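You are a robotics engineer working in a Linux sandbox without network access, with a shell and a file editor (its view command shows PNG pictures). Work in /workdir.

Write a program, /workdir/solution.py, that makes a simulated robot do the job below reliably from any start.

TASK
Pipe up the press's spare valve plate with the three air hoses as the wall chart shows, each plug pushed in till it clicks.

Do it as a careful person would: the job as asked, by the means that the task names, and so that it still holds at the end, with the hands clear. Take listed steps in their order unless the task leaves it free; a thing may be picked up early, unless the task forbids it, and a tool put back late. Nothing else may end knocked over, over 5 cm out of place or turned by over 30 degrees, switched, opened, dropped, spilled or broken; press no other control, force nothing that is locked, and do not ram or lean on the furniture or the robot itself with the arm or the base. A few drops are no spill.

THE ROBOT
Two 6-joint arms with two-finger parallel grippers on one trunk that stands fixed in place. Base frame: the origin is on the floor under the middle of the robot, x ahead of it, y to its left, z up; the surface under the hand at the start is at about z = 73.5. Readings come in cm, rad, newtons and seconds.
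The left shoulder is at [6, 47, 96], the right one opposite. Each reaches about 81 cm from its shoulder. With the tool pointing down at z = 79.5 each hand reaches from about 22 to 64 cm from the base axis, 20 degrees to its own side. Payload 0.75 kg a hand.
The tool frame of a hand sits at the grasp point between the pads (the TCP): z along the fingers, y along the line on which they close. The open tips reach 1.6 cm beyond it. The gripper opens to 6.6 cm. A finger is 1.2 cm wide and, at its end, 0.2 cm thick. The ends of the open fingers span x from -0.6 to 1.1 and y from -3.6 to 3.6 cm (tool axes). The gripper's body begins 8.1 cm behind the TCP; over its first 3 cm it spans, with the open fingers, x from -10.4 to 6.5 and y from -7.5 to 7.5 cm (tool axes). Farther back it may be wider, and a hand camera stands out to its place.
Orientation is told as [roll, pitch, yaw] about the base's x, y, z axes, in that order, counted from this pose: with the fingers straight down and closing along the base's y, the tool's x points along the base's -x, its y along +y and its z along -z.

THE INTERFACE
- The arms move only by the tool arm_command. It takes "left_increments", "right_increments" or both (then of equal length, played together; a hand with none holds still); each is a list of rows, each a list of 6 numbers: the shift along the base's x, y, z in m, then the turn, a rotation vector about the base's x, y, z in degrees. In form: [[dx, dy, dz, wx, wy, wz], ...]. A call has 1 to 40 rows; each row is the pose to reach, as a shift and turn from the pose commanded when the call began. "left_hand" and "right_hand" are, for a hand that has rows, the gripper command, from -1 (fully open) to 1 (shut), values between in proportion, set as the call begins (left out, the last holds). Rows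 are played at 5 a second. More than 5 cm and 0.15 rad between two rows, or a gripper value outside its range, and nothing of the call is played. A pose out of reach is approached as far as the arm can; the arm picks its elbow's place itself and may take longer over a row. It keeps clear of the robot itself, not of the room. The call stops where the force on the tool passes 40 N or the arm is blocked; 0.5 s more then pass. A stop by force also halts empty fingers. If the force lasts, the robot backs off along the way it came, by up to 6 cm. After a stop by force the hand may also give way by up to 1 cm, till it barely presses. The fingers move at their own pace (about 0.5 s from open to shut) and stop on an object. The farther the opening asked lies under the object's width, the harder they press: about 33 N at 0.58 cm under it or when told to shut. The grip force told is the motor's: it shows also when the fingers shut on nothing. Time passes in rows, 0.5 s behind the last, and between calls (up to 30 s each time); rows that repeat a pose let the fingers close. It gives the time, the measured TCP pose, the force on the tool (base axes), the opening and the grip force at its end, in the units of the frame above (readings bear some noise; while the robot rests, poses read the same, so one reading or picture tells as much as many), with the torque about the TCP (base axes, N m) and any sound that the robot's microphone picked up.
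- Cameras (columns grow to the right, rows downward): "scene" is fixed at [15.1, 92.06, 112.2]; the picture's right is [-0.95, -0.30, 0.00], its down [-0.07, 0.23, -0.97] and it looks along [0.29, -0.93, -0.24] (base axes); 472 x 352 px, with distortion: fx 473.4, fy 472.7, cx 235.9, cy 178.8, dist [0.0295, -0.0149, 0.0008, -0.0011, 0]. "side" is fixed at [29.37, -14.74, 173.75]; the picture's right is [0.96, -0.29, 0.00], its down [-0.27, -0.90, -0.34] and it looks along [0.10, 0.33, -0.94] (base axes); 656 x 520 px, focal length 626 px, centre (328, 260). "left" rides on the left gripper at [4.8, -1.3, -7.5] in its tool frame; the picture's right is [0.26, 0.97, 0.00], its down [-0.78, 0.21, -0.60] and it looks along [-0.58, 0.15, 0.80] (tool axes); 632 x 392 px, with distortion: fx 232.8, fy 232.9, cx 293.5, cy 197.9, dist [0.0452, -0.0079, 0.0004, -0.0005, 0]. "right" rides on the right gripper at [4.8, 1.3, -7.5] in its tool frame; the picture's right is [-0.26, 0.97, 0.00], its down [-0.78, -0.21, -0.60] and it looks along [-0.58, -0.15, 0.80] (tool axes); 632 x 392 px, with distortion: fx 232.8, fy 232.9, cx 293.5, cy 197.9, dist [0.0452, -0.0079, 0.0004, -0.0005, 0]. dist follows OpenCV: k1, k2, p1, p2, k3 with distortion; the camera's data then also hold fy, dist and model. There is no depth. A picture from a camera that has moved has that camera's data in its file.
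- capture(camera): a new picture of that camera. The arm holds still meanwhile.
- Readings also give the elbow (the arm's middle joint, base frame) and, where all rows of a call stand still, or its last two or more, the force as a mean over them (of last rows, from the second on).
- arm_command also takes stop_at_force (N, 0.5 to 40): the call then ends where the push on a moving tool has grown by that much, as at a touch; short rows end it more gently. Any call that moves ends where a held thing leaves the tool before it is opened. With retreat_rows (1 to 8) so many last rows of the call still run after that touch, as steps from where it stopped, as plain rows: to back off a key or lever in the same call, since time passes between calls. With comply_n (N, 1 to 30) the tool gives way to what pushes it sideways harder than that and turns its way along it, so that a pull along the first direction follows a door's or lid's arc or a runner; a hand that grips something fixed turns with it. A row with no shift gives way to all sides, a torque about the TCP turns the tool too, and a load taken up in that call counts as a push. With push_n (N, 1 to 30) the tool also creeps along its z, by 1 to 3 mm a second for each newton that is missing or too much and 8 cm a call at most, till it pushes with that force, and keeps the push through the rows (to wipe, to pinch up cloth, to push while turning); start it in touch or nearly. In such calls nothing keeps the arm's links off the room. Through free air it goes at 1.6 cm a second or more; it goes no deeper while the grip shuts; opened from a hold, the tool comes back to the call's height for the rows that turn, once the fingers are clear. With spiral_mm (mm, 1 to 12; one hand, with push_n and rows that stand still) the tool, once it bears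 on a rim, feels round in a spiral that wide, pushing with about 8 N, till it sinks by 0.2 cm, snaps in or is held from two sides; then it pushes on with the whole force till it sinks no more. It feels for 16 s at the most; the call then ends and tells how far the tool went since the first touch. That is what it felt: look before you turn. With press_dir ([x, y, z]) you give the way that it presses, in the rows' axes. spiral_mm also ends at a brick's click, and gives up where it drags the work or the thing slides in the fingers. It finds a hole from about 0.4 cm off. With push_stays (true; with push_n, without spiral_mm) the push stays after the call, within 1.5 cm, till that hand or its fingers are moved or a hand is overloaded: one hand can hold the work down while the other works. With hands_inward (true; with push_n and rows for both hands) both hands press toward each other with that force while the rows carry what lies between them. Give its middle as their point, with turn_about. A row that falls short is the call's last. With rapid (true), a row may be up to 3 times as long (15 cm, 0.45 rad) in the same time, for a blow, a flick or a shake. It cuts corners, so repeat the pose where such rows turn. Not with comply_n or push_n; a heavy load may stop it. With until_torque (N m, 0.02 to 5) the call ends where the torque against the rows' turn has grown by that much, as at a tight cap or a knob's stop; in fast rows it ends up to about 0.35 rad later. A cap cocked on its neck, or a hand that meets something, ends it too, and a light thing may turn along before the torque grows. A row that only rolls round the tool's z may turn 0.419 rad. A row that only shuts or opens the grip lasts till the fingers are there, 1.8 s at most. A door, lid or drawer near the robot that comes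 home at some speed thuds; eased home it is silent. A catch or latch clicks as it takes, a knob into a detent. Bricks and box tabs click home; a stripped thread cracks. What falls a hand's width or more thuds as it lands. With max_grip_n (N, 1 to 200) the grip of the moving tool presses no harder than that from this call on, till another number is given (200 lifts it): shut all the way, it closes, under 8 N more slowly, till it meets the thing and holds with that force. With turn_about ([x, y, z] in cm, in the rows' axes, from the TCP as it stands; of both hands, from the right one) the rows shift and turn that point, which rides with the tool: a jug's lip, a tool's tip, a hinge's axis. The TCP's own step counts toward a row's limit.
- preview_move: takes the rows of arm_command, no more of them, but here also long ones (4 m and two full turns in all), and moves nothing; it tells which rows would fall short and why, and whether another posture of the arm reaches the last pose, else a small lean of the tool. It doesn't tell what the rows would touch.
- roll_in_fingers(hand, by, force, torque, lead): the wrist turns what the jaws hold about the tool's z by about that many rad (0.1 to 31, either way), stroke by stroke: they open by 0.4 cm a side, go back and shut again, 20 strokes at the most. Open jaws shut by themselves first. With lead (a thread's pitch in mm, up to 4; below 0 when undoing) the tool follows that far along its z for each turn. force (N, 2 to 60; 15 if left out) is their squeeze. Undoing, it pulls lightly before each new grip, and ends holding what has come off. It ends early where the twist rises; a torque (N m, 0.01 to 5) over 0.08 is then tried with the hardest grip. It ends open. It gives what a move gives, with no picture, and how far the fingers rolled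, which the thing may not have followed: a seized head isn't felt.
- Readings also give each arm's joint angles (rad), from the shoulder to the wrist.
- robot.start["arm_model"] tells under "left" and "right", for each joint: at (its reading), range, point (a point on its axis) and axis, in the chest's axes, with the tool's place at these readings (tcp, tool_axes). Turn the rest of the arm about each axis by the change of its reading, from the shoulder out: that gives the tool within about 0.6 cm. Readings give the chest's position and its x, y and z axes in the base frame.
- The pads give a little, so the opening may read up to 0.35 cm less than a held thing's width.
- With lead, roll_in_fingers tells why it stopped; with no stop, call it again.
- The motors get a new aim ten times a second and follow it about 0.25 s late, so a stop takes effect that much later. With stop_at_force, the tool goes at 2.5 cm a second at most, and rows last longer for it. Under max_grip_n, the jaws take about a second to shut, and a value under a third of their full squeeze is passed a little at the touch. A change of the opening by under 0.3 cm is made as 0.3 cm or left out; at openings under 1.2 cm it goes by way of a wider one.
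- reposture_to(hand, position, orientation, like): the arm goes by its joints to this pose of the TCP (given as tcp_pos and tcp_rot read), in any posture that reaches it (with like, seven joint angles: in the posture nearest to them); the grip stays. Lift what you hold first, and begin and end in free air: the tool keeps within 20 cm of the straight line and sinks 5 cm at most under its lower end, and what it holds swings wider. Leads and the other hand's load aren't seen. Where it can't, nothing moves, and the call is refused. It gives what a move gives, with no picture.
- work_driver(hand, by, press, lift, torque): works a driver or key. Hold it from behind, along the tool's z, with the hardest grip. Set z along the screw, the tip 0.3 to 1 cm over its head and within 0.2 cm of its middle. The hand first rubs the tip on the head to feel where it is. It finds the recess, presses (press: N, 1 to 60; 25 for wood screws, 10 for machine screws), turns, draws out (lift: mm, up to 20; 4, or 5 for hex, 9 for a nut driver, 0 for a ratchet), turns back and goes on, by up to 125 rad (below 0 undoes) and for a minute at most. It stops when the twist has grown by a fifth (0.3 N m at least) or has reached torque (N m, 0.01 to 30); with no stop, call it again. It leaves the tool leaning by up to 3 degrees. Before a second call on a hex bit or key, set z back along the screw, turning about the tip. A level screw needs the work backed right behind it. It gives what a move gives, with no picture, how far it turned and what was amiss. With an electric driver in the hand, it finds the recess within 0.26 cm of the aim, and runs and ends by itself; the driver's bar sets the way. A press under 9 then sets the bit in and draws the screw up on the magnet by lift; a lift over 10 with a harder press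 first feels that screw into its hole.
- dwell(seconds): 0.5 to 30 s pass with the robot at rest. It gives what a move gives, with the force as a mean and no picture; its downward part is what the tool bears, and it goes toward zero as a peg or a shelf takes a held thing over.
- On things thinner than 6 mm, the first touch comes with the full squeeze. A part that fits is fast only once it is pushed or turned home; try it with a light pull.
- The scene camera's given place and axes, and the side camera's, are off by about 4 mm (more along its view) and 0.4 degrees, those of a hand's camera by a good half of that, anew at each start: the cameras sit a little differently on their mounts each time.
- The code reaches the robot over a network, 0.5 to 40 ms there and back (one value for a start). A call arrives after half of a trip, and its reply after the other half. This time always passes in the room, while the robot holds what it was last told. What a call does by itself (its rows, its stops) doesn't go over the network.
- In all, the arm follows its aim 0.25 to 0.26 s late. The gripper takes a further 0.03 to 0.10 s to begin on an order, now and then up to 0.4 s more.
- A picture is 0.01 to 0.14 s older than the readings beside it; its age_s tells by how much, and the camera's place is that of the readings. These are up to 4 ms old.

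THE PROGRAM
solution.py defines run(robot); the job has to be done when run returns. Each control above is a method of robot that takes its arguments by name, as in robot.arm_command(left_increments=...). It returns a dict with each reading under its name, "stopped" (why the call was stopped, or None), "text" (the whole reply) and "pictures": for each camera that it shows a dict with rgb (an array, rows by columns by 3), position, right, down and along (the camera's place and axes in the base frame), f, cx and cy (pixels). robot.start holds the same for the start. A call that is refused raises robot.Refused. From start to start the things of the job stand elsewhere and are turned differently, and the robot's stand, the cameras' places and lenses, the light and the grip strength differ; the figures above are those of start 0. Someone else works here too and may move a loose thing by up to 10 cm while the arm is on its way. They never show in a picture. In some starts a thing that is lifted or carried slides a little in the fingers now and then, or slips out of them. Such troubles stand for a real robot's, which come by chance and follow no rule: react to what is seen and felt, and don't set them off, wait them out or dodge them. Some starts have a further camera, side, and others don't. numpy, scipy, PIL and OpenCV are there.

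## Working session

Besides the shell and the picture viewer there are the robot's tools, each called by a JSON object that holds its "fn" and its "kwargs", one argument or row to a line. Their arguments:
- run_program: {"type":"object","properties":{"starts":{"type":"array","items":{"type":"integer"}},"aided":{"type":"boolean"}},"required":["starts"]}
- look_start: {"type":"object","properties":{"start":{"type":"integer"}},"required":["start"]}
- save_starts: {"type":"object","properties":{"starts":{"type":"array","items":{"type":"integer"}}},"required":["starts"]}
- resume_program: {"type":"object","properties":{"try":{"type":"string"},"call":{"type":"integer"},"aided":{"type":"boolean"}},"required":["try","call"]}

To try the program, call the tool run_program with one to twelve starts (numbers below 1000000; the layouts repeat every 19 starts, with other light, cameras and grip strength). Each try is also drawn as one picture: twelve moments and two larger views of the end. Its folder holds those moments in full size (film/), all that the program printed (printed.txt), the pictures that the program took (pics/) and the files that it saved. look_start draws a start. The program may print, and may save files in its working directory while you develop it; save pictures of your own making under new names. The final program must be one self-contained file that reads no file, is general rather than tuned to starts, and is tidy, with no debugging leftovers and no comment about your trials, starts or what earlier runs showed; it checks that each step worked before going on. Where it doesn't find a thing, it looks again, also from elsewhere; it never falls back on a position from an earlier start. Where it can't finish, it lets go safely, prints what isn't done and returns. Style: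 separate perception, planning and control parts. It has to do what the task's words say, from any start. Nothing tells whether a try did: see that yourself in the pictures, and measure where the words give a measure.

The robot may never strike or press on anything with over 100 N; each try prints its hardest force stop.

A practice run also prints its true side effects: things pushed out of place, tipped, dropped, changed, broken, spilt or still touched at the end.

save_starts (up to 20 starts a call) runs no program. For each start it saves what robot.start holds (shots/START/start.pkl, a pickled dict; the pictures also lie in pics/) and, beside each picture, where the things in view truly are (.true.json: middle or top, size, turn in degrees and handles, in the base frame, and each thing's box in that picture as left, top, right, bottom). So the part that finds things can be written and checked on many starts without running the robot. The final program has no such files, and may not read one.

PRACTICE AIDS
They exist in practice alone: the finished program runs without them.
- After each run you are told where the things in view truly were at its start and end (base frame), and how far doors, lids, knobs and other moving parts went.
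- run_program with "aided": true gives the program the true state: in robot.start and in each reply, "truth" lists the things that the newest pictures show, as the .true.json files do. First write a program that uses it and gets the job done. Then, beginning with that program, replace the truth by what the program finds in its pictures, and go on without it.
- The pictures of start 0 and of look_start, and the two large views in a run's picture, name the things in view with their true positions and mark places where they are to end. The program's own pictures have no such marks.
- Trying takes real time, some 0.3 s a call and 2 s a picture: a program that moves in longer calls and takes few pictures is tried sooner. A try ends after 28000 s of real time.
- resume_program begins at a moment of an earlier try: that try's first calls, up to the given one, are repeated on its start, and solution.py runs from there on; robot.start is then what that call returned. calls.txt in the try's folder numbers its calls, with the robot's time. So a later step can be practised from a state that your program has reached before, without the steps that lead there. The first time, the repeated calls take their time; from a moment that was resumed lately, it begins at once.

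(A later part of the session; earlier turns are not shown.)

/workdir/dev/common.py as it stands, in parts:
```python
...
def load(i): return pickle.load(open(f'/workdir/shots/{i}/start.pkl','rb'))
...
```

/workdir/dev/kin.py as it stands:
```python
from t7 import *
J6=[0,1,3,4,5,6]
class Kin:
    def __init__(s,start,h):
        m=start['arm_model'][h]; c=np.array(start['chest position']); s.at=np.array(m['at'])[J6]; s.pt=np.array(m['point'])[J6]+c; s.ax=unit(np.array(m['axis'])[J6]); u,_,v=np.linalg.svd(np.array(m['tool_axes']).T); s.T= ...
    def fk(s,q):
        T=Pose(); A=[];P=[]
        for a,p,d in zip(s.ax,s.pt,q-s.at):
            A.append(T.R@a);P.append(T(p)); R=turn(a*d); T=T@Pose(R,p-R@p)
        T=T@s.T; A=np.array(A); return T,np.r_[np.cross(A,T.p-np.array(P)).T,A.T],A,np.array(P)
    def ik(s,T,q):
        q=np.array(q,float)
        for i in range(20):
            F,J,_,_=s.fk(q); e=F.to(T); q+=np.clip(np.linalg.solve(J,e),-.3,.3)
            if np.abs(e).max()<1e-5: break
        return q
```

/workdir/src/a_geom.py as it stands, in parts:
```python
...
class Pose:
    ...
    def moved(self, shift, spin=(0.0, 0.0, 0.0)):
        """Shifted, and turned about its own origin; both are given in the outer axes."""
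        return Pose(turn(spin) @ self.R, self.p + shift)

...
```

View /workdir/v/a.png

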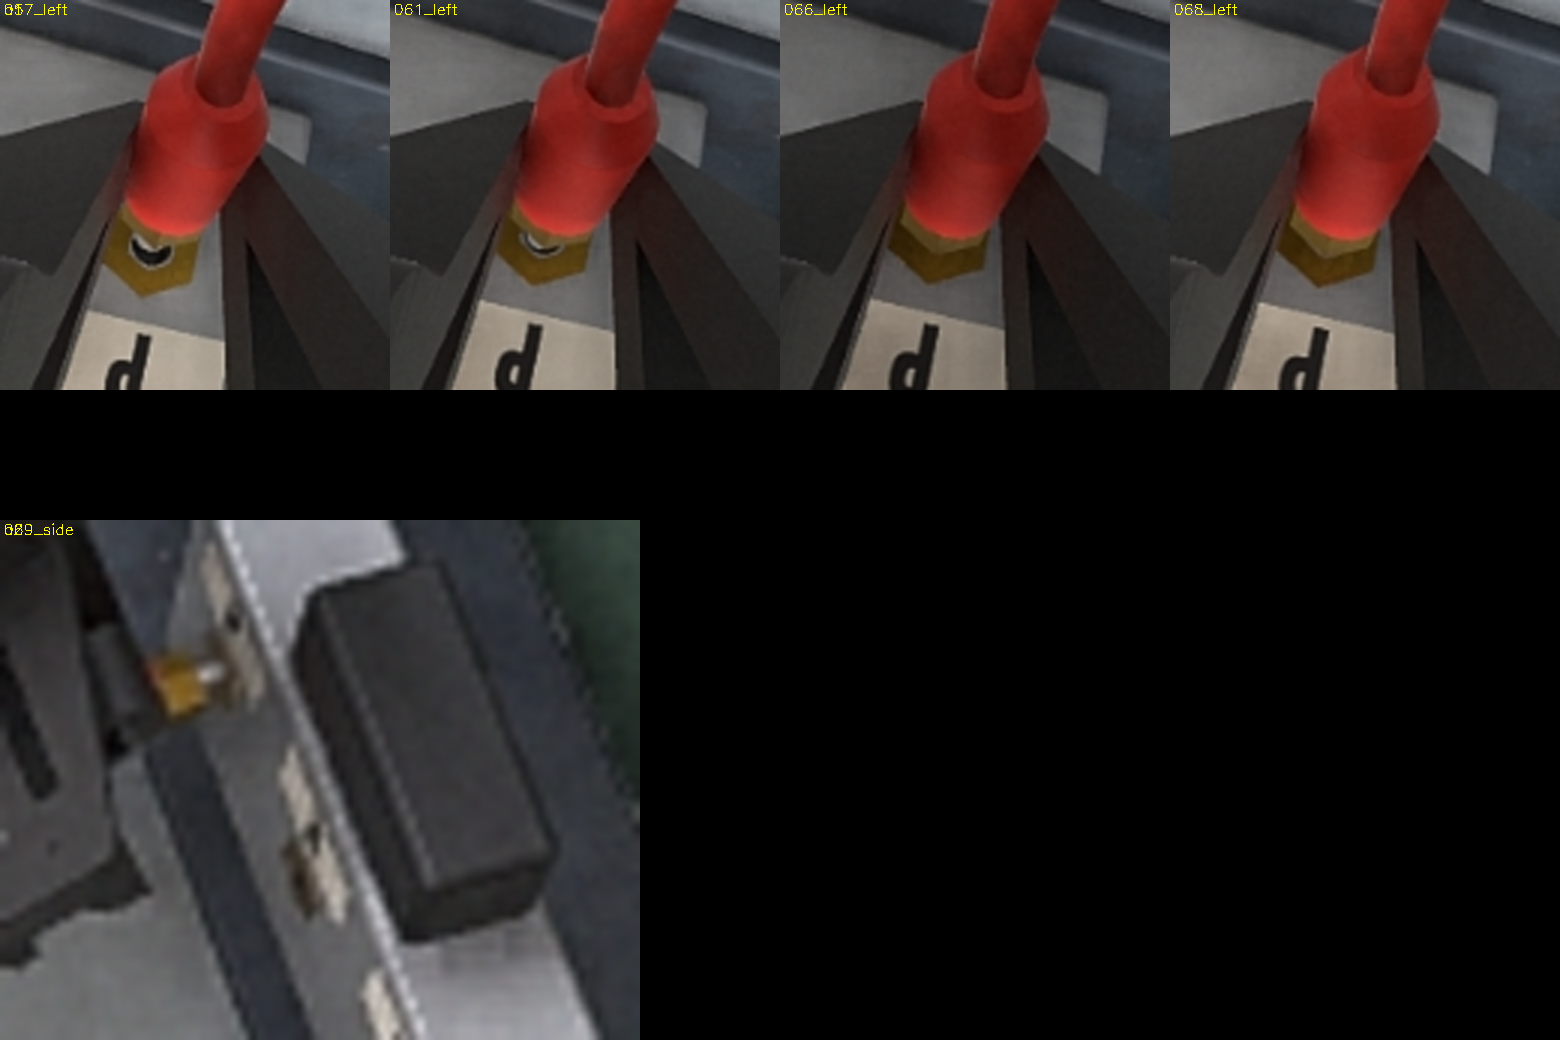

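```bash
cd /workdir/dev; cat > t11.py <<'E'
from kin import *
s=load(0); h='left'; K=Kin(s,h)
C=tcp(s,h)
log=pickle.load(open('../runs/003_start0/log.pkl','rb'))
for e in log:
    if e[0]=='cmd' and e[1]==h: r=e[2][-1]; C=C.moved(r[:3]*100,np.radians(r[3:]))
C0=C
for run in('004','006'):
    C=C0; print(run)
    for e in pickle.load(open(f'../runs/{run}_start0/log.pkl','rb'))[:(34 if run=='004' else 26)]:
        if e[0]!='cmd': continue
        r=e[2][-1]; C=C.moved(r[:3]*100,np.radians(r[3:])); L=e[4]; q=K.ik(tcp(L,h),np.array(L[h+'_joint angles'])[J6])
        if L['stopped']: C=tcp(L,h)
        T,J,_,_=K.fk(q); qc=K.ik(C,q); Jm=J.copy(); Jm[:3]/=100
        print('e',np.degrees(qc-q),'tauF',-Jm[:3].T@L[h+'_force'],'tauT',-Jm[3:].T@L[h+'_ft_torque'],'q',np.degrees(q).round(1))
E
python3 t11.py
```

```text
004
e [-0.02 -1.23 -1.13  2.11  0.58 -1.64] tauF [-0.9  -1.67  0.8   0.06  0.83  0.  ] tauT [ 0.14 -0.07 -0.07  0.01 -0.25  0.  ] q [ 34.6  29.5 113.1 -69.6  20.5  97.6]
e [ 0.16  0.8  -1.89  2.57  1.02 -2.05] tauF [ 0.03  0.03 -2.05 -0.26 -0.6   0.  ] tauT [ 0.12 -0.1  -0.1   0.05 -0.26  0.05] q [ 32.4  30.3 108.7 -64.5  19.9  90.5]
e [ 0.01  0.87 -2.06  2.92  0.94 -2.68] tauF [-0.51  0.48 -1.67 -0.23 -0.34  0.  ] tauT [ 0.18 -0.1  -0.1  -0.05 -0.24 -0.04] q [ 32.2  32.1 108.3 -67.9  19.3  94.1]
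e [ 0.22  0.79 -1.89  2.58  0.95 -2.25] tauF [-0.36  1.1  -0.75 -0.11 -0.25  0.  ] tauT [ 0.2  -0.08 -0.08 -0.06 -0.26 -0.06] q [ 31.8  32.6 107.8 -68.   19.   94. ]
e [ 0.33  0.69 -1.69  2.33  0.98 -1.9 ] tauF [ 0.2   1.18 -1.08 -0.12 -0.54 -0.  ] tauT [ 0.11 -0.05 -0.05 -0.03 -0.15 -0.03] q [ 31.8  32.8 107.7 -68.2  19.   94.1]
e [ 0.53  0.67 -1.61  2.22  1.15 -1.66] tauF [ 0.78  1.51 -0.77 -0.05 -0.72 -0.  ] tauT [ 0.1  -0.05 -0.05 -0.08 -0.07 -0.07] q [ 31.8  32.8 107.7 -68.1  18.9  94.1]
e [ 0.26  0.68 -1.7   2.17  1.01 -2.13] tauF [ 0.78  0.48 -1.9  -0.19 -0.86 -0.  ] tauT [-0.17  0.13  0.13  0.05  0.24  0.03] q [ 31.8  33.1 107.1 -67.2  19.1  93.5]
e [ 0.09  0.85 -1.93  2.28  1.05 -2.16] tauF [ 0.04  0.53 -1.97 -0.24 -0.64  0.  ] tauT [-0.16  0.07  0.07  0.05  0.21  0.05] q [ 31.8  33.2 106.7 -66.5  19.1  92.4]
e [-0.08  0.87 -2.19  1.84  1.03 -2.1 ] tauF [-0.44  0.02 -3.96 -0.51 -0.98  0.  ] tauT [-0.13  0.09  0.09  0.03  0.19  0.02] q [ 31.8  33.5 106.3 -65.2  19.1  91.3]
e [-0.32  0.81 -2.44  1.55  1.02 -2.07] tauF [-1.5   0.13 -6.03 -0.81 -1.28  0.  ] tauT [-0.11  0.1   0.1   0.05  0.15  0.03] q [ 31.8  33.9 105.9 -64.   19.2  90.2]
e [-0.63  0.85 -2.7   1.03  0.77 -1.81] tauF [-1.88  0.19 -7.27 -0.99 -1.62  0.  ] tauT [-0.09  0.09  0.09  0.03  0.13  0.02] q [ 31.9  34.2 105.4 -62.6  19.4  88.8]
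e [-0.78  0.34 -2.66  0.63  0.85 -1.5 ] tauF [-2.71 -0.68 -8.33 -1.17 -1.61  0.  ] tauT [-0.09  0.05  0.05  0.03  0.12  0.03] q [ 31.8  35.  104.7 -61.3  19.4  87.4]
e [-0.97  0.22 -2.81  0.46  0.69 -1.48] tauF [-2.8  -1.62 -8.88 -1.25 -1.69  0.  ] tauT [-0.04 -0.03 -0.03 -0.    0.04  0.02] q [ 31.8  35.5 104.2 -60.3  19.6  86.3]
e [-1.13  0.02 -2.92  0.2   0.65 -1.33] tauF [ -3.45  -2.81 -10.25  -1.47  -1.82   0.  ] tauT [-0.04 -0.02 -0.02 -0.06  0.1  -0.03] q [ 31.8  36.  103.6 -59.2  19.7  85. ]
e [-1.23 -0.35 -2.83  0.19  0.64 -1.23] tauF [ -3.47  -3.63 -10.23  -1.47  -1.76   0.  ] tauT [-0.06 -0.05 -0.05  0.    0.05  0.03] q [ 31.6  36.7 102.8 -58.3  19.8  83.8]
e [-1.37 -0.16 -3.29  0.3   0.8  -1.52] tauF [ -4.49  -3.91 -11.48  -1.68  -1.89   0.  ] tauT [-0.13  0.09  0.09  0.02  0.2   0.03] q [ 31.6  36.9 102.6 -57.5  19.7  83. ]
e [-1.55 -0.36 -3.16 -0.39  0.4  -1.14] tauF [ -3.77  -5.   -12.6   -1.79  -2.5    0.  ] tauT [-0.1   0.05  0.05 -0.01  0.17  0.01] q [ 31.6  37.4 101.7 -55.9  20.2  81.6]
e [-1.6  -0.45 -3.25 -0.46  0.41 -1.12] tauF [ -3.65  -5.17 -12.54  -1.77  -2.59   0.  ] tauT [-0.1  -0.02 -0.02 -0.05  0.16  0.  ] q [ 31.4  37.8 101.1 -55.   20.3  80.5]
e [-1.7  -0.43 -3.35 -0.57  0.35 -0.97] tauF [ -4.18  -4.51 -12.39  -1.79  -2.6    0.  ] tauT [-0.12 -0.02 -0.02 -0.04  0.17  0.02] q [ 31.3  38.1 100.5 -54.   20.5  79.2]
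e [-1.76 -0.44 -3.44 -0.01  0.42 -1.52] tauF [ -4.66  -4.55 -13.03  -1.9   -2.75   0.  ] tauT [-0.13 -0.05 -0.05 -0.05  0.18  0.02] q [ 31.2  38.5  99.9 -53.7  20.5  78.7]
e [-1.48 -0.96 -2.28 -0.71  0.29 -0.4 ] tauF [-4.2  -2.3  -5.81 -1.02 -0.55  0.  ] tauT [ 0.23 -0.31 -0.31 -0.17 -0.3  -0.1 ] q [ 31.2  38.6  99.7 -54.1  20.5  79. ]
e [-1.26 -1.41 -1.56 -0.26  0.41 -0.48] tauF [-5.29 -0.53 -2.53 -0.69  0.73  0.  ] tauT [ 0.2  -0.26 -0.26 -0.14 -0.27 -0.08] q [ 31.2  38.6  99.9 -55.8  20.2  80.5]
e [-1.   -1.69 -1.04  0.1   0.55 -0.26] tauF [-3.67 -1.35  0.21 -0.24  1.39  0.  ] tauT [ 0.17 -0.3  -0.3  -0.14 -0.25 -0.06] q [ 31.2  38.4 100.3 -57.3  20.   81.8]
e [-0.48 -1.44 -0.9   0.61  0.68 -0.57] tauF [-2.47 -0.47  1.48  0.01  1.33  0.  ] tauT [ 0.18 -0.23 -0.23 -0.13 -0.23 -0.07] q [ 31.   37.7 101.1 -59.   19.8  83.6]
e [-0.09 -1.11 -0.92  0.88  0.66 -0.75] tauF [-1.02 -0.48  2.28  0.21  1.13  0.  ] tauT [ 0.2  -0.16 -0.16 -0.12 -0.22 -0.1 ] q [ 30.8  36.9 102.1 -60.4  19.7  85.2]
e [ 0.19 -1.12 -1.03  1.54  0.78 -1.42] tauF [-0.76 -0.54  2.15  0.21  1.    0.  ] tauT [ 0.21 -0.17 -0.17 -0.13 -0.23 -0.1 ] q [ 30.8  36.5 103.1 -62.3  19.5  87.3]
e [ 0.32 -1.08 -1.    1.41  0.63 -1.27] tauF [-0.5  -0.69  2.22  0.24  0.95  0.  ] tauT [ 0.21 -0.17 -0.17 -0.11 -0.25 -0.08] q [ 31.   36.  104.  -63.3  19.6  88.6]
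e [ 0.34 -1.08 -0.85  1.25  0.74 -1.06] tauF [-0.47 -0.76  2.    0.22  0.87  0.  ] tauT [ 0.12 -0.11 -0.11 -0.04 -0.17 -0.03] q [ 31.3  35.6 104.7 -64.3  19.4  89.9]
006
e [-0.02 -1.23 -1.13  2.11  0.58 -1.64] tauF [-0.9  -1.67  0.8   0.06  0.83  0.  ] tauT [ 0.14 -0.07 -0.07  0.01 -0.25  0.  ] q [ 34.6  29.5 113.1 -69.6  20.5  97.6]
e [ 0.06 -0.7  -1.76  2.16  0.84 -1.97] tauF [-0.4  -1.72 -1.42 -0.21  0.08  0.  ] tauT [ 0.13 -0.09 -0.09  0.   -0.23  0.  ] q [ 33.1  29.5 112.6 -68.2  19.7  95.3]
e [-0.02  0.5  -1.97  2.49  0.88 -2.57] tauF [ 0.14 -0.28 -1.79 -0.22 -0.48  0.  ] tauT [ 0.07 -0.06 -0.06  0.07 -0.2   0.06] q [ 32.7  29.5 110.7 -66.5  19.7  93.2]
e [ 0.21  0.8  -1.76  2.3   0.81 -2.04] tauF [ 0.03  0.61 -1.63 -0.2  -0.52  0.  ] tauT [ 0.19 -0.1  -0.1  -0.07 -0.23 -0.06] q [ 31.9  30.7 110.2 -69.3  19.   95.5]
e [ 0.18  0.77 -1.64  2.11  0.75 -1.86] tauF [ 0.63  0.64 -1.46 -0.15 -0.69 -0.  ] tauT [ 0.18 -0.1  -0.1  -0.05 -0.24 -0.04] q [ 31.8  31.7 109.4 -69.7  18.9  95.8]
e [ 0.2   0.68 -1.67  2.39  0.88 -2.38] tauF [-0.28  0.15 -2.06 -0.27 -0.45  0.  ] tauT [ 0.08 -0.08 -0.08  0.07 -0.23  0.07] q [ 31.5  32.2 108.5 -68.8  18.8  94.9]
e [ 0.16  0.6  -1.63  2.44  0.95 -2.38] tauF [ 0.15  0.41 -1.82 -0.21 -0.59  0.  ] tauT [ 0.14 -0.08 -0.08  0.01 -0.25  0.01] q [ 31.3  32.5 107.8 -67.9  18.7  93.6]
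e [ 0.11  0.81 -1.88  2.47  0.84 -2.46] tauF [-0.06  0.44 -1.86 -0.23 -0.55  0.  ] tauT [ 0.09 -0.12 -0.12  0.03 -0.21  0.05] q [ 31.   32.5 107.5 -67.   18.8  92.5]
e [ 0.09  1.15 -2.27  2.08  1.03 -2.44] tauF [-0.21  0.91 -4.   -0.48 -1.18  0.  ] tauT [ 0.03  0.09  0.09 -0.   -0.   -0.03] q [ 30.8  32.7 107.  -65.5  18.6  91.2]
e [-0.17  1.07 -2.5   2.3   0.91 -2.95] tauF [-0.13  1.66 -3.4  -0.41 -1.18  0.  ] tauT [ 0.01  0.26  0.26  0.03  0.07 -0.06] q [ 30.8  33.  106.6 -64.8  18.8  90.4]
e [-0.07  0.93 -2.29  2.21  1.01 -2.44] tauF [-0.35  0.59 -3.17 -0.39 -0.9   0.  ] tauT [ 0.01 -0.03 -0.03  0.06 -0.09  0.05] q [ 30.4  33.4 105.8 -63.7  18.7  88.6]
e [-0.28  1.04 -2.47  1.48  0.89 -2.22] tauF [-0.71  1.2  -6.06 -0.74 -1.79  0.  ] tauT [-0.08  0.14  0.14  0.    0.17 -0.02] q [ 30.4  33.5 105.3 -62.   18.8  87.2]
e [-0.46  1.11 -2.77  1.21  0.8  -2.14] tauF [-1.39  1.7  -7.85 -0.99 -2.27  0.  ] tauT [-0.01  0.03  0.03 -0.08  0.11 -0.07] q [ 30.3  33.7 105.  -60.7  19.   85.8]
e [ 0.  0. -0.  0.  0. -0.] tauF [-0.09  2.28 -0.47 -0.05 -0.49 -0.  ] tauT [-0.02  0.03  0.03 -0.09  0.13 -0.07] q [ 30.4  33.8 104.7 -59.9  19.4  85.2]
e [ 0.32 -0.37  0.69  0.34  0.19  0.23] tauF [ 0.    1.85  4.53  0.55  1.09 -0.  ] tauT [ 0.12 -0.17 -0.17 -0.03 -0.21  0.  ] q [ 30.4  33.7 105.1 -61.9  19.1  87.1]
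e [ 0.48 -0.39  0.74  0.06  0.38  0.95] tauF [ 0.23  1.15  2.78  0.35  0.56 -0.  ] tauT [-0.05  0.46  0.46  0.13  0.14 -0.02] q [ 30.6  33.3 106.1 -63.3  18.8  88.4]
e [ 0.11 -0.76  0.58 -0.79  0.14  1.01] tauF [ 0.8  -1.04  1.26  0.19  0.26 -0.  ] tauT [-0.15  0.09  0.09 -0.02  0.27 -0.01] q [ 31.4  33.2 107.4 -64.1  19.   90.4]
e [ 0.12 -1.15  0.36 -0.27  0.09  0.53] tauF [ 0.16 -1.51  1.36  0.17  0.56  0.  ] tauT [-0.01  0.06  0.06 -0.05  0.1  -0.05] q [ 31.7  33.2 108.7 -66.3  19.   93. ]
e [ 0.17 -1.46  0.72 -1.1   0.1   1.42] tauF [-0.05 -1.42  1.44  0.17  0.63  0.  ] tauT [-0.06  0.06  0.06 -0.05  0.18 -0.05] q [ 32.1  33.1 109.4 -67.1  19.   94.1]
e [ 0.27 -1.44  0.65 -0.94  0.19  1.33] tauF [-0.03 -1.08  2.08  0.25  0.71  0.  ] tauT [-0.02  0.05  0.05 -0.04  0.1  -0.05] q [ 32.3  32.6 110.5 -68.9  18.9  96.3]
```

```bash
cd /workdir; ls; ls dev src runs | head -100; cat src/a_geom.py src/b_image.py
```

```text
dev
pics
runs
shots
solution.py
src
start0
v
dev:
__pycache__
base0.py
common.py
fingercal.py
kin.py
lay.py
mm.py
mont.py
platecal.py
plates.pkl
t1.py
t10.py
t11.py
t2.py
t3.py
t4.py
t5.py
t6.py
t7.py
t8.py
t9.py

runs:
002_start0
003_start0
004_start0
005_start1
005_start14
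005_start4
005_start7
006_start0

src:
a_geom.py
b_image.py
import itertools
from dataclasses import dataclass, field

import cv2
import numpy as np
from scipy import ndimage
from scipy.spatial.transform import Rotation


# ======================================================================================
# Geometry
# ======================================================================================

X, Y, Z = np.eye(3)


def unit(v):
    v = np.asarray(v, float)
    return v / np.maximum(np.linalg.norm(v, axis=-1, keepdims=True), 1e-9)


def turn(rotvec):
    return Rotation.from_rotvec(np.asarray(rotvec, float)).as_matrix()


def rotvec(matrix):
    return Rotation.from_matrix(matrix).as_rotvec()


def level(heading):
    """Horizontal unit vector at a heading in degrees."""
    return np.array([np.cos(np.radians(heading)), np.sin(np.radians(heading)), 0.0])


def heading_of(v):
    return float(np.degrees(np.arctan2(v[1], v[0])))


def wrap(degrees):
    return (degrees + 180.0) % 360.0 - 180.0


class Pose:
    """A rigid transform: rotation matrix R and position p (cm)."""

    def __init__(self, R=np.eye(3), p=(0.0, 0.0, 0.0)):
        self.R, self.p = np.array(R, float), np.array(p, float)

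    def __matmul__(self, other):
        return Pose(self.R @ other.R, self.R @ other.p + self.p)

    def __call__(self, points):
        return np.asarray(points, float) @ self.R.T + self.p

    def inv(self):
        return Pose(self.R.T, -self.R.T @ self.p)

    def moved(self, shift, spin=(0.0, 0.0, 0.0)):
        """Shifted, and turned about its own origin; both are given in the outer axes."""
        return Pose(turn(spin) @ self.R, self.p + shift)

    def to(self, other):
        """The shift and turn (six numbers) that lead from this pose to the other."""
        return np.r_[other.p - self.p, rotvec(other.R @ self.R.T)]


TOOL_DOWN = np.diag([-1.0, 1.0, -1.0])


def tool_axes(heading, tilt, roll=0.0):
    """Fingers tilted from straight down towards the heading, then rolled about the heading."""
    return Rotation.from_euler("ZXY", [heading, roll, -tilt], degrees=True).as_matrix() @ TOOL_DOWN


# ======================================================================================
# Perception: pictures and edge fitting
# ======================================================================================

LIGHT, BRASS = 0, 1


class Picture:
    """An image with its lens and the camera pose that the robot reports (base frame)."""

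    def __init__(self, data):
        self.rgb = np.asarray(data["rgb"], np.float32)[:, :, :3]
        self.height, self.width = self.rgb.shape[:2]
        self.focal = np.array([data["f"], data.get("fy") or data["f"]], float)
        self.centre = np.array([data["cx"], data["cy"]], float)
        self.dist = np.zeros(5) if data.get("dist") is None else np.array(data["dist"], float)
        u, _, vt = np.linalg.svd(np.array([data["right"], data["down"], data["along"]], float).T)
        self.pose = Pose(u @ vt, data["position"])
        red, green, blue = cv2.split(cv2.GaussianBlur(self.rgb, (0, 0), 0.6))
        self.channels = np.stack([0.3 * red + 0.59 * green + 0.11 * blue, 0.6 * red + 0.4 * green - blue])

    def project(self, points):
        """Pixels of points given in the camera's axes; far off the picture if out of view."""
        points = np.asarray(points, float)
        depth = np.maximum(points[..., 2], 1e-3)
        x, y = np.clip(points[..., 0] / depth, -2.2, 2.2), np.clip(points[..., 1] / depth, -2.2, 2.2)
        k1, k2, p1, p2, k3 = self.dist
        r2 = np.minimum(x * x + y * y, 4.0)
        radial = 1 + r2 * (k1 + r2 * (k2 + r2 * k3))
        xd = x * radial + 2 * p1 * x * y + p2 * (r2 + 2 * x * x)
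        yd = y * radial + p1 * (r2 + 2 * y * y) + 2 * p2 * x * y
        return np.stack([xd, yd], -1) * self.focal + self.centre

    def rays(self, pixels):
        """Unit rays through pixels, in the camera's axes."""
        matrix = np.array([[self.focal[0], 0, self.centre[0]], [0, self.focal[1], self.centre[1]], [0, 0, 1]])
        flat = cv2.undistortPoints(np.asarray(pixels, float).reshape(-1, 1, 2), matrix, self.dist).reshape(-1, 2)
        return unit(np.c_[flat, np.ones(len(flat))])

    def inside(self, pixels, border=3):
        u, v = pixels[..., 0], pixels[..., 1]
        return (u >= border) & (u < self.width - 1 - border) & (v >= border) & (v < self.height - 1 - border)

    def lookup(self, image, pixels):
        """Nearest-pixel values of an image of this picture's size."""
        u = np.clip(np.rint(pixels[..., 0]).astype(int), 0, self.width - 1)
        v = np.clip(np.rint(pixels[..., 1]).astype(int), 0, self.height - 1)
        return image[v, u]


def sample(image, pixels):
    return ndimage.map_coordinates(image, [pixels[..., 1], pixels[..., 0]], order=1, mode="nearest")


@dataclass
class Edges:
    """Points on a model's edges: the image is `sign` brighter in `channel` against `outward`."""
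    point: np.ndarray
    tangent: np.ndarray
    outward: np.ndarray
    channel: np.ndarray
    sign: np.ndarray
    sigma: np.ndarray

    @staticmethod
    def at(points, tangent, outward, channel, sign, sigma):
        count = len(points)
        vectors = [np.broadcast_to(v, (count, 3)) for v in (points, tangent, outward)]
        return Edges(*vectors, *(np.full(count, v) for v in (channel, sign, sigma)))

    @staticmethod
    def line(start, end, count, outward, channel, sign, sigma):
        start, end = np.asarray(start, float), np.asarray(end, float)
        points = start + np.outer((np.arange(count) + 1) / (count + 1), end - start)
        return Edges.at(points, unit(end - start), outward, channel, sign, sigma)

    @staticmethod
    def join(parts):
        return Edges(*(np.concatenate(column) for column in zip(*(vars(part).values() for part in parts))))

    def __getitem__(self, keep):
        return Edges(*(column[keep] for column in vars(self).values()))

    def in_picture(self, picture, to_camera):
        """Pixels of the points, and the outward unit normals of the edges there."""
        pixels = picture.project(to_camera(self.point))
        along = unit(picture.project(to_camera(self.point + 0.02 * self.tangent)) - pixels)
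        normals = np.c_[-along[:, 1], along[:, 0]]
        out = picture.project(to_camera(self.point + 0.02 * self.outward)) - pixels
        return pixels, normals * np.where(np.sum(out * normals, 1) < 0, -1.0, 1.0)[:, None]


def find_edges(channels, edges, pixels, normals, reach, least=5.0):
    """Looks along each normal for the step that the model expects. Gives offsets (px) and a found flag."""
    steps = np.arange(-reach - 1.5, reach + 1.51, 0.5)
    along = np.c_[-normals[:, 1], normals[:, 0]]
    spots = pixels[:, None, None] + steps[None, :, None, None] * normals[:, None, None] \
        + np.array([-1.0, 0.0, 1.0])[None, None, :, None] * along[:, None, None]
    profile = np.zeros(spots.shape[:2])
    for index, image in enumerate(channels):
        mine = edges.channel == index
        profile[mine] = sample(image, spots[mine]).mean(2)
    slope = (profile[:, :-4] - profile[:, 4:]) * edges.sign[:, None]
    steps = steps[2:-2]
    middle = slope[:, 1:-1]
    peaks = (middle >= slope[:, :-2]) & (middle >= slope[:, 2:]) & (middle > least)
    merit = peaks * np.sqrt(np.maximum(middle, 0)) * np.exp(-0.7 * (steps[1:-1] / reach) ** 2)
    best, rows = merit.argmax(1) + 1, np.arange(len(pixels))
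    before, top, after = (slope[rows, best + k] for k in (-1, 0, 1))
    fraction = np.clip(0.5 * (before - after) / np.minimum(before - 2 * top + after, -1e-6), -1, 1)
    return steps[best] + 0.5 * fraction, merit.max(1) > 0


def robust_fit(residuals, guess, prior_mean, prior_sigma, scale=2.0, rounds=4):
    """Gauss-Newton with Cauchy weights and a Gaussian prior. Gives the solution and its covariance."""
    x = np.array(guess, float)
    information = np.diag(1.0 / np.square(prior_sigma))
    for _ in range(rounds):
        r = residuals(x)
        jacobian = np.stack([(residuals(x + 1e-4 * e) - r) / 1e-4 for e in np.eye(len(x))], 1)
        weighted = jacobian / (1 + (r / scale) ** 2)[:, None]
        hessian = weighted.T @ jacobian + information
        x -= np.linalg.solve(hessian, weighted.T @ r + information @ (x - prior_mean))
    return x, np.linalg.inv(hessian)
```

```bash
cd /workdir; cat dev/base0.py; echo ------; cat dev/kin.py; echo -----; tail -60 solution.py
```

```text
import numpy as np, pickle, cv2
from scipy.spatial.transform import Rotation as Rot
np.set_printoptions(precision=2,suppress=True,linewidth=170)
R0=np.diag([-1.,1,-1])
def rotof(rpy): return Rot.from_euler('xyz',rpy).as_matrix()@R0
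def ori(heading=0,tilt=0,roll=0):
    return Rot.from_euler('z',heading,degrees=True).as_matrix()@Rot.from_euler('x',roll,degrees=True).as_matrix()@Rot.from_euler('y',-tilt,degrees=True).as_matrix()@R0
class Bot:
    def __init__(s,robot): s.r=robot; s.last=robot.start; s.log=[]
    def pose(s,h): return np.array(s.last[h+'_tcp_pos'],float),rotof(s.last[h+'_tcp_rot'])
    def cmd(s,h,rows,**k):
        if 'grip' in k:
            g=k.pop('grip')
            if g is not None: k[h+'_hand']=g
        s.last=s.r.arm_command(**{h+'_increments':[list(map(float,r)) for r in rows]},**k); s.log.append(('cmd',h,rows,k,s.last)); return s.last
    def rel(s,h,d,w=(0,0,0),step=3.,ast=0.1,hold=1,**k):
        d=np.array(d,float);w=np.array(w,float)
        n=max(1,int(np.ceil(max(np.linalg.norm(d)/step,np.linalg.norm(w)/ast))))
        rows=[np.r_[d/100,np.degrees(w)]*min(1,(i+1)/n) for i in range(n+hold)]
        return s.cmd(h,rows,**k)
    def goto(s,h,p,R,it=1,**k):
        for i in range(it):
            p0,Rc=s.pose(h)
            s.rel(h,np.array(p)-p0,Rot.from_matrix(R@Rc.T).as_rotvec(),**k)
            s.show(h,p,R)
    def show(s,h,p=None,R=None):
        p0,Rc=s.pose(h); L=s.last
        print(h,'t',L['time_s'],p0,'err',None if p is None else p0-p,None if R is None else np.degrees(Rot.from_matrix(Rc@R.T).as_rotvec()),'F',L[h+'_force'],'w',L[h+'_width'],L[h+'_grip_force'],L['stopped'] or '')
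    def cap(s,c):
        r=s.r.capture(camera=c); s.log.append(('cap',c,r,s.last)); return r['pictures'][c]
    def save(s): pickle.dump(s.log,open('log.pkl','wb'))
def tplug(b,name,near):
    L=[t for t in b.last['truth'] if t['name']==name+' hose plug']
    return min(L,key=lambda t:np.linalg.norm(np.array(t['centre'])-near))
def rep(b,h,name,tag=''):
    p,R=b.pose(h); t=tplug(b,name,p); L=b.last
    extra=[l for l in L['text'].split('\n') if not l.startswith(('left','right','chest','time'))]
    print(tag,'tcp',p,'rot',np.degrees(L[h+'_tcp_rot']).round(1),'plug',t['centre'],t['yaw']+90,t['tilt']-90,'F',L[h+'_force'],'w',L[h+'_width'],extra)
def servo(b,h,name,goal,n=5,tol=0.06):
    for i in range(n):
        t=tplug(b,name,b.pose(h)[0]); e=np.array(goal)-t['centre']
        if np.abs(e[1:]).max()<tol and abs(e[0])<0.2: break
        b.rel(h,e*0.8); rep(b,h,name,'servo')
def advance(b,h,name,y,z,xs):
    for x in xs:
        t=tplug(b,name,b.pose(h)[0]); c=np.array(t['centre']); c[2]=(c[2]+np.mean(t['foot_top_z']))/2; tip=c+2.5*np.array([0,np.radians(t['yaw']+90),np.radians(t['tilt']-90)])
        b.rel(h,[x-c[0],y-tip[1],z-tip[2]],hold=2); rep(b,h,name,'adv')
------
from t7 import *
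J6=[0,1,3,4,5,6]
class Kin:
    def __init__(s,start,h):
        m=start['arm_model'][h]; c=np.array(start['chest position']); s.at=np.array(m['at'])[J6]; s.pt=np.array(m['point'])[J6]+c; s.ax=unit(np.array(m['axis'])[J6]); u,_,v=np.linalg.svd(np.array(m['tool_axes']).T); s.T=Pose(u@v,m['tcp']+c)
    def fk(s,q):
        T=Pose(); A=[];P=[]
        for a,p,d in zip(s.ax,s.pt,q-s.at):
            A.append(T.R@a);P.append(T(p)); R=turn(a*d); T=T@Pose(R,p-R@p)
        T=T@s.T; A=np.array(A); return T,np.r_[np.cross(A,T.p-np.array(P)).T,A.T],A,np.array(P)
    def ik(s,T,q):
        q=np.array(q,float)
        for i in range(20):
            F,J,_,_=s.fk(q); e=F.to(T); q+=np.clip(np.linalg.solve(J,e),-.3,.3)
            if np.abs(e).max()<1e-5: break
        return q
-----
from scipy.spatial.transform import Rotation as Rot
np.set_printoptions(precision=2,suppress=True,linewidth=170)
R0=np.diag([-1.,1,-1])
def rotof(rpy): return Rot.from_euler('xyz',rpy).as_matrix()@R0
def ori(heading=0,tilt=0,roll=0):
    return Rot.from_euler('z',heading,degrees=True).as_matrix()@Rot.from_euler('x',roll,degrees=True).as_matrix()@Rot.from_euler('y',-tilt,degrees=True).as_matrix()@R0
class Bot:
    def __init__(s,robot): s.r=robot; s.last=robot.start; s.log=[]
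    def pose(s,h): return np.array(s.last[h+'_tcp_pos'],float),rotof(s.last[h+'_tcp_rot'])
    def cmd(s,h,rows,**k):
        if 'grip' in k:
            g=k.pop('grip')
            if g is not None: k[h+'_hand']=g
        s.last=s.r.arm_command(**{h+'_increments':[list(map(float,r)) for r in rows]},**k); s.log.append(('cmd',h,rows,k,s.last)); return s.last
    def rel(s,h,d,w=(0,0,0),step=3.,ast=0.1,hold=1,**k):
        d=np.array(d,float);w=np.array(w,float)
        n=max(1,int(np.ceil(max(np.linalg.norm(d)/step,np.linalg.norm(w)/ast))))
        rows=[np.r_[d/100,np.degrees(w)]*min(1,(i+1)/n) for i in range(n+hold)]
        return s.cmd(h,rows,**k)
    def goto(s,h,p,R,it=1,**k):
        for i in range(it):
            p0,Rc=s.pose(h)
            s.rel(h,np.array(p)-p0,Rot.from_matrix(R@Rc.T).as_rotvec(),**k)
            s.show(h,p,R)
    def show(s,h,p=None,R=None):
        p0,Rc=s.pose(h); L=s.last
        print(h,'t',L['time_s'],p0,'err',None if p is None else p0-p,None if R is None else np.degrees(Rot.from_matrix(Rc@R.T).as_rotvec()),'F',L[h+'_force'],'w',L[h+'_width'],L[h+'_grip_force'],L['stopped'] or '')
    def cap(s,c):
        r=s.r.capture(camera=c); s.log.append(('cap',c,r,s.last)); return r['pictures'][c]
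    def save(s): pickle.dump(s.log,open('log.pkl','wb'))
def tplug(b,name,near):
    L=[t for t in b.last['truth'] if t['name']==name+' hose plug']
    return min(L,key=lambda t:np.linalg.norm(np.array(t['centre'])-near))
def rep(b,h,name,tag=''):
    p,R=b.pose(h); t=tplug(b,name,p); L=b.last
    extra=[l for l in L['text'].split('\n') if not l.startswith(('left','right','chest','time'))]
    print(tag,'tcp',p,'rot',np.degrees(L[h+'_tcp_rot']).round(1),'plug',t['centre'],t['yaw']+90,t['tilt']-90,'F',L[h+'_force'],'w',L[h+'_width'],extra)
def servo(b,h,name,goal,n=5,tol=0.06):
    for i in range(n):
        t=tplug(b,name,b.pose(h)[0]); e=np.array(goal)-t['centre']
        if np.abs(e[1:]).max()<tol and abs(e[0])<0.2: break
        b.rel(h,e*0.8); rep(b,h,name,'servo')
def advance(b,h,name,y,z,xs):
    for x in xs:
        t=tplug(b,name,b.pose(h)[0]); c=np.array(t['centre']); c[2]=(c[2]+np.mean(t['foot_top_z']))/2; tip=c+2.5*np.array([0,np.radians(t['yaw']+90),np.radians(t['tilt']-90)])
        b.rel(h,[x-c[0],y-tip[1],z-tip[2]],hold=2); rep(b,h,name,'adv')
def run(robot):
    b=Bot(robot); h='left'
    b.rel(h,[0,0,0]); b.cap('left')
    advance(b,h,'red',26.0,77.95,[50.5,51.2,51.8,52.3,52.7,53.0]); b.cap('left')
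    advance(b,h,'red',26.0,77.95,[53.3,53.6]); b.cap('left')
    for i in range(9):
        b.rel(h,[0.3,0.05,0.05]); rep(b,h,'red','push')
        if i in (3,7): b.cap('left')
        if b.last['stopped']: break
    b.cap('left'); b.cap('side')
    for i in range(10):
        b.rel(h,[-0.5,0,-.05]); rep(b,h,'red','pull')
    b.cap('left')
    b.save()
```

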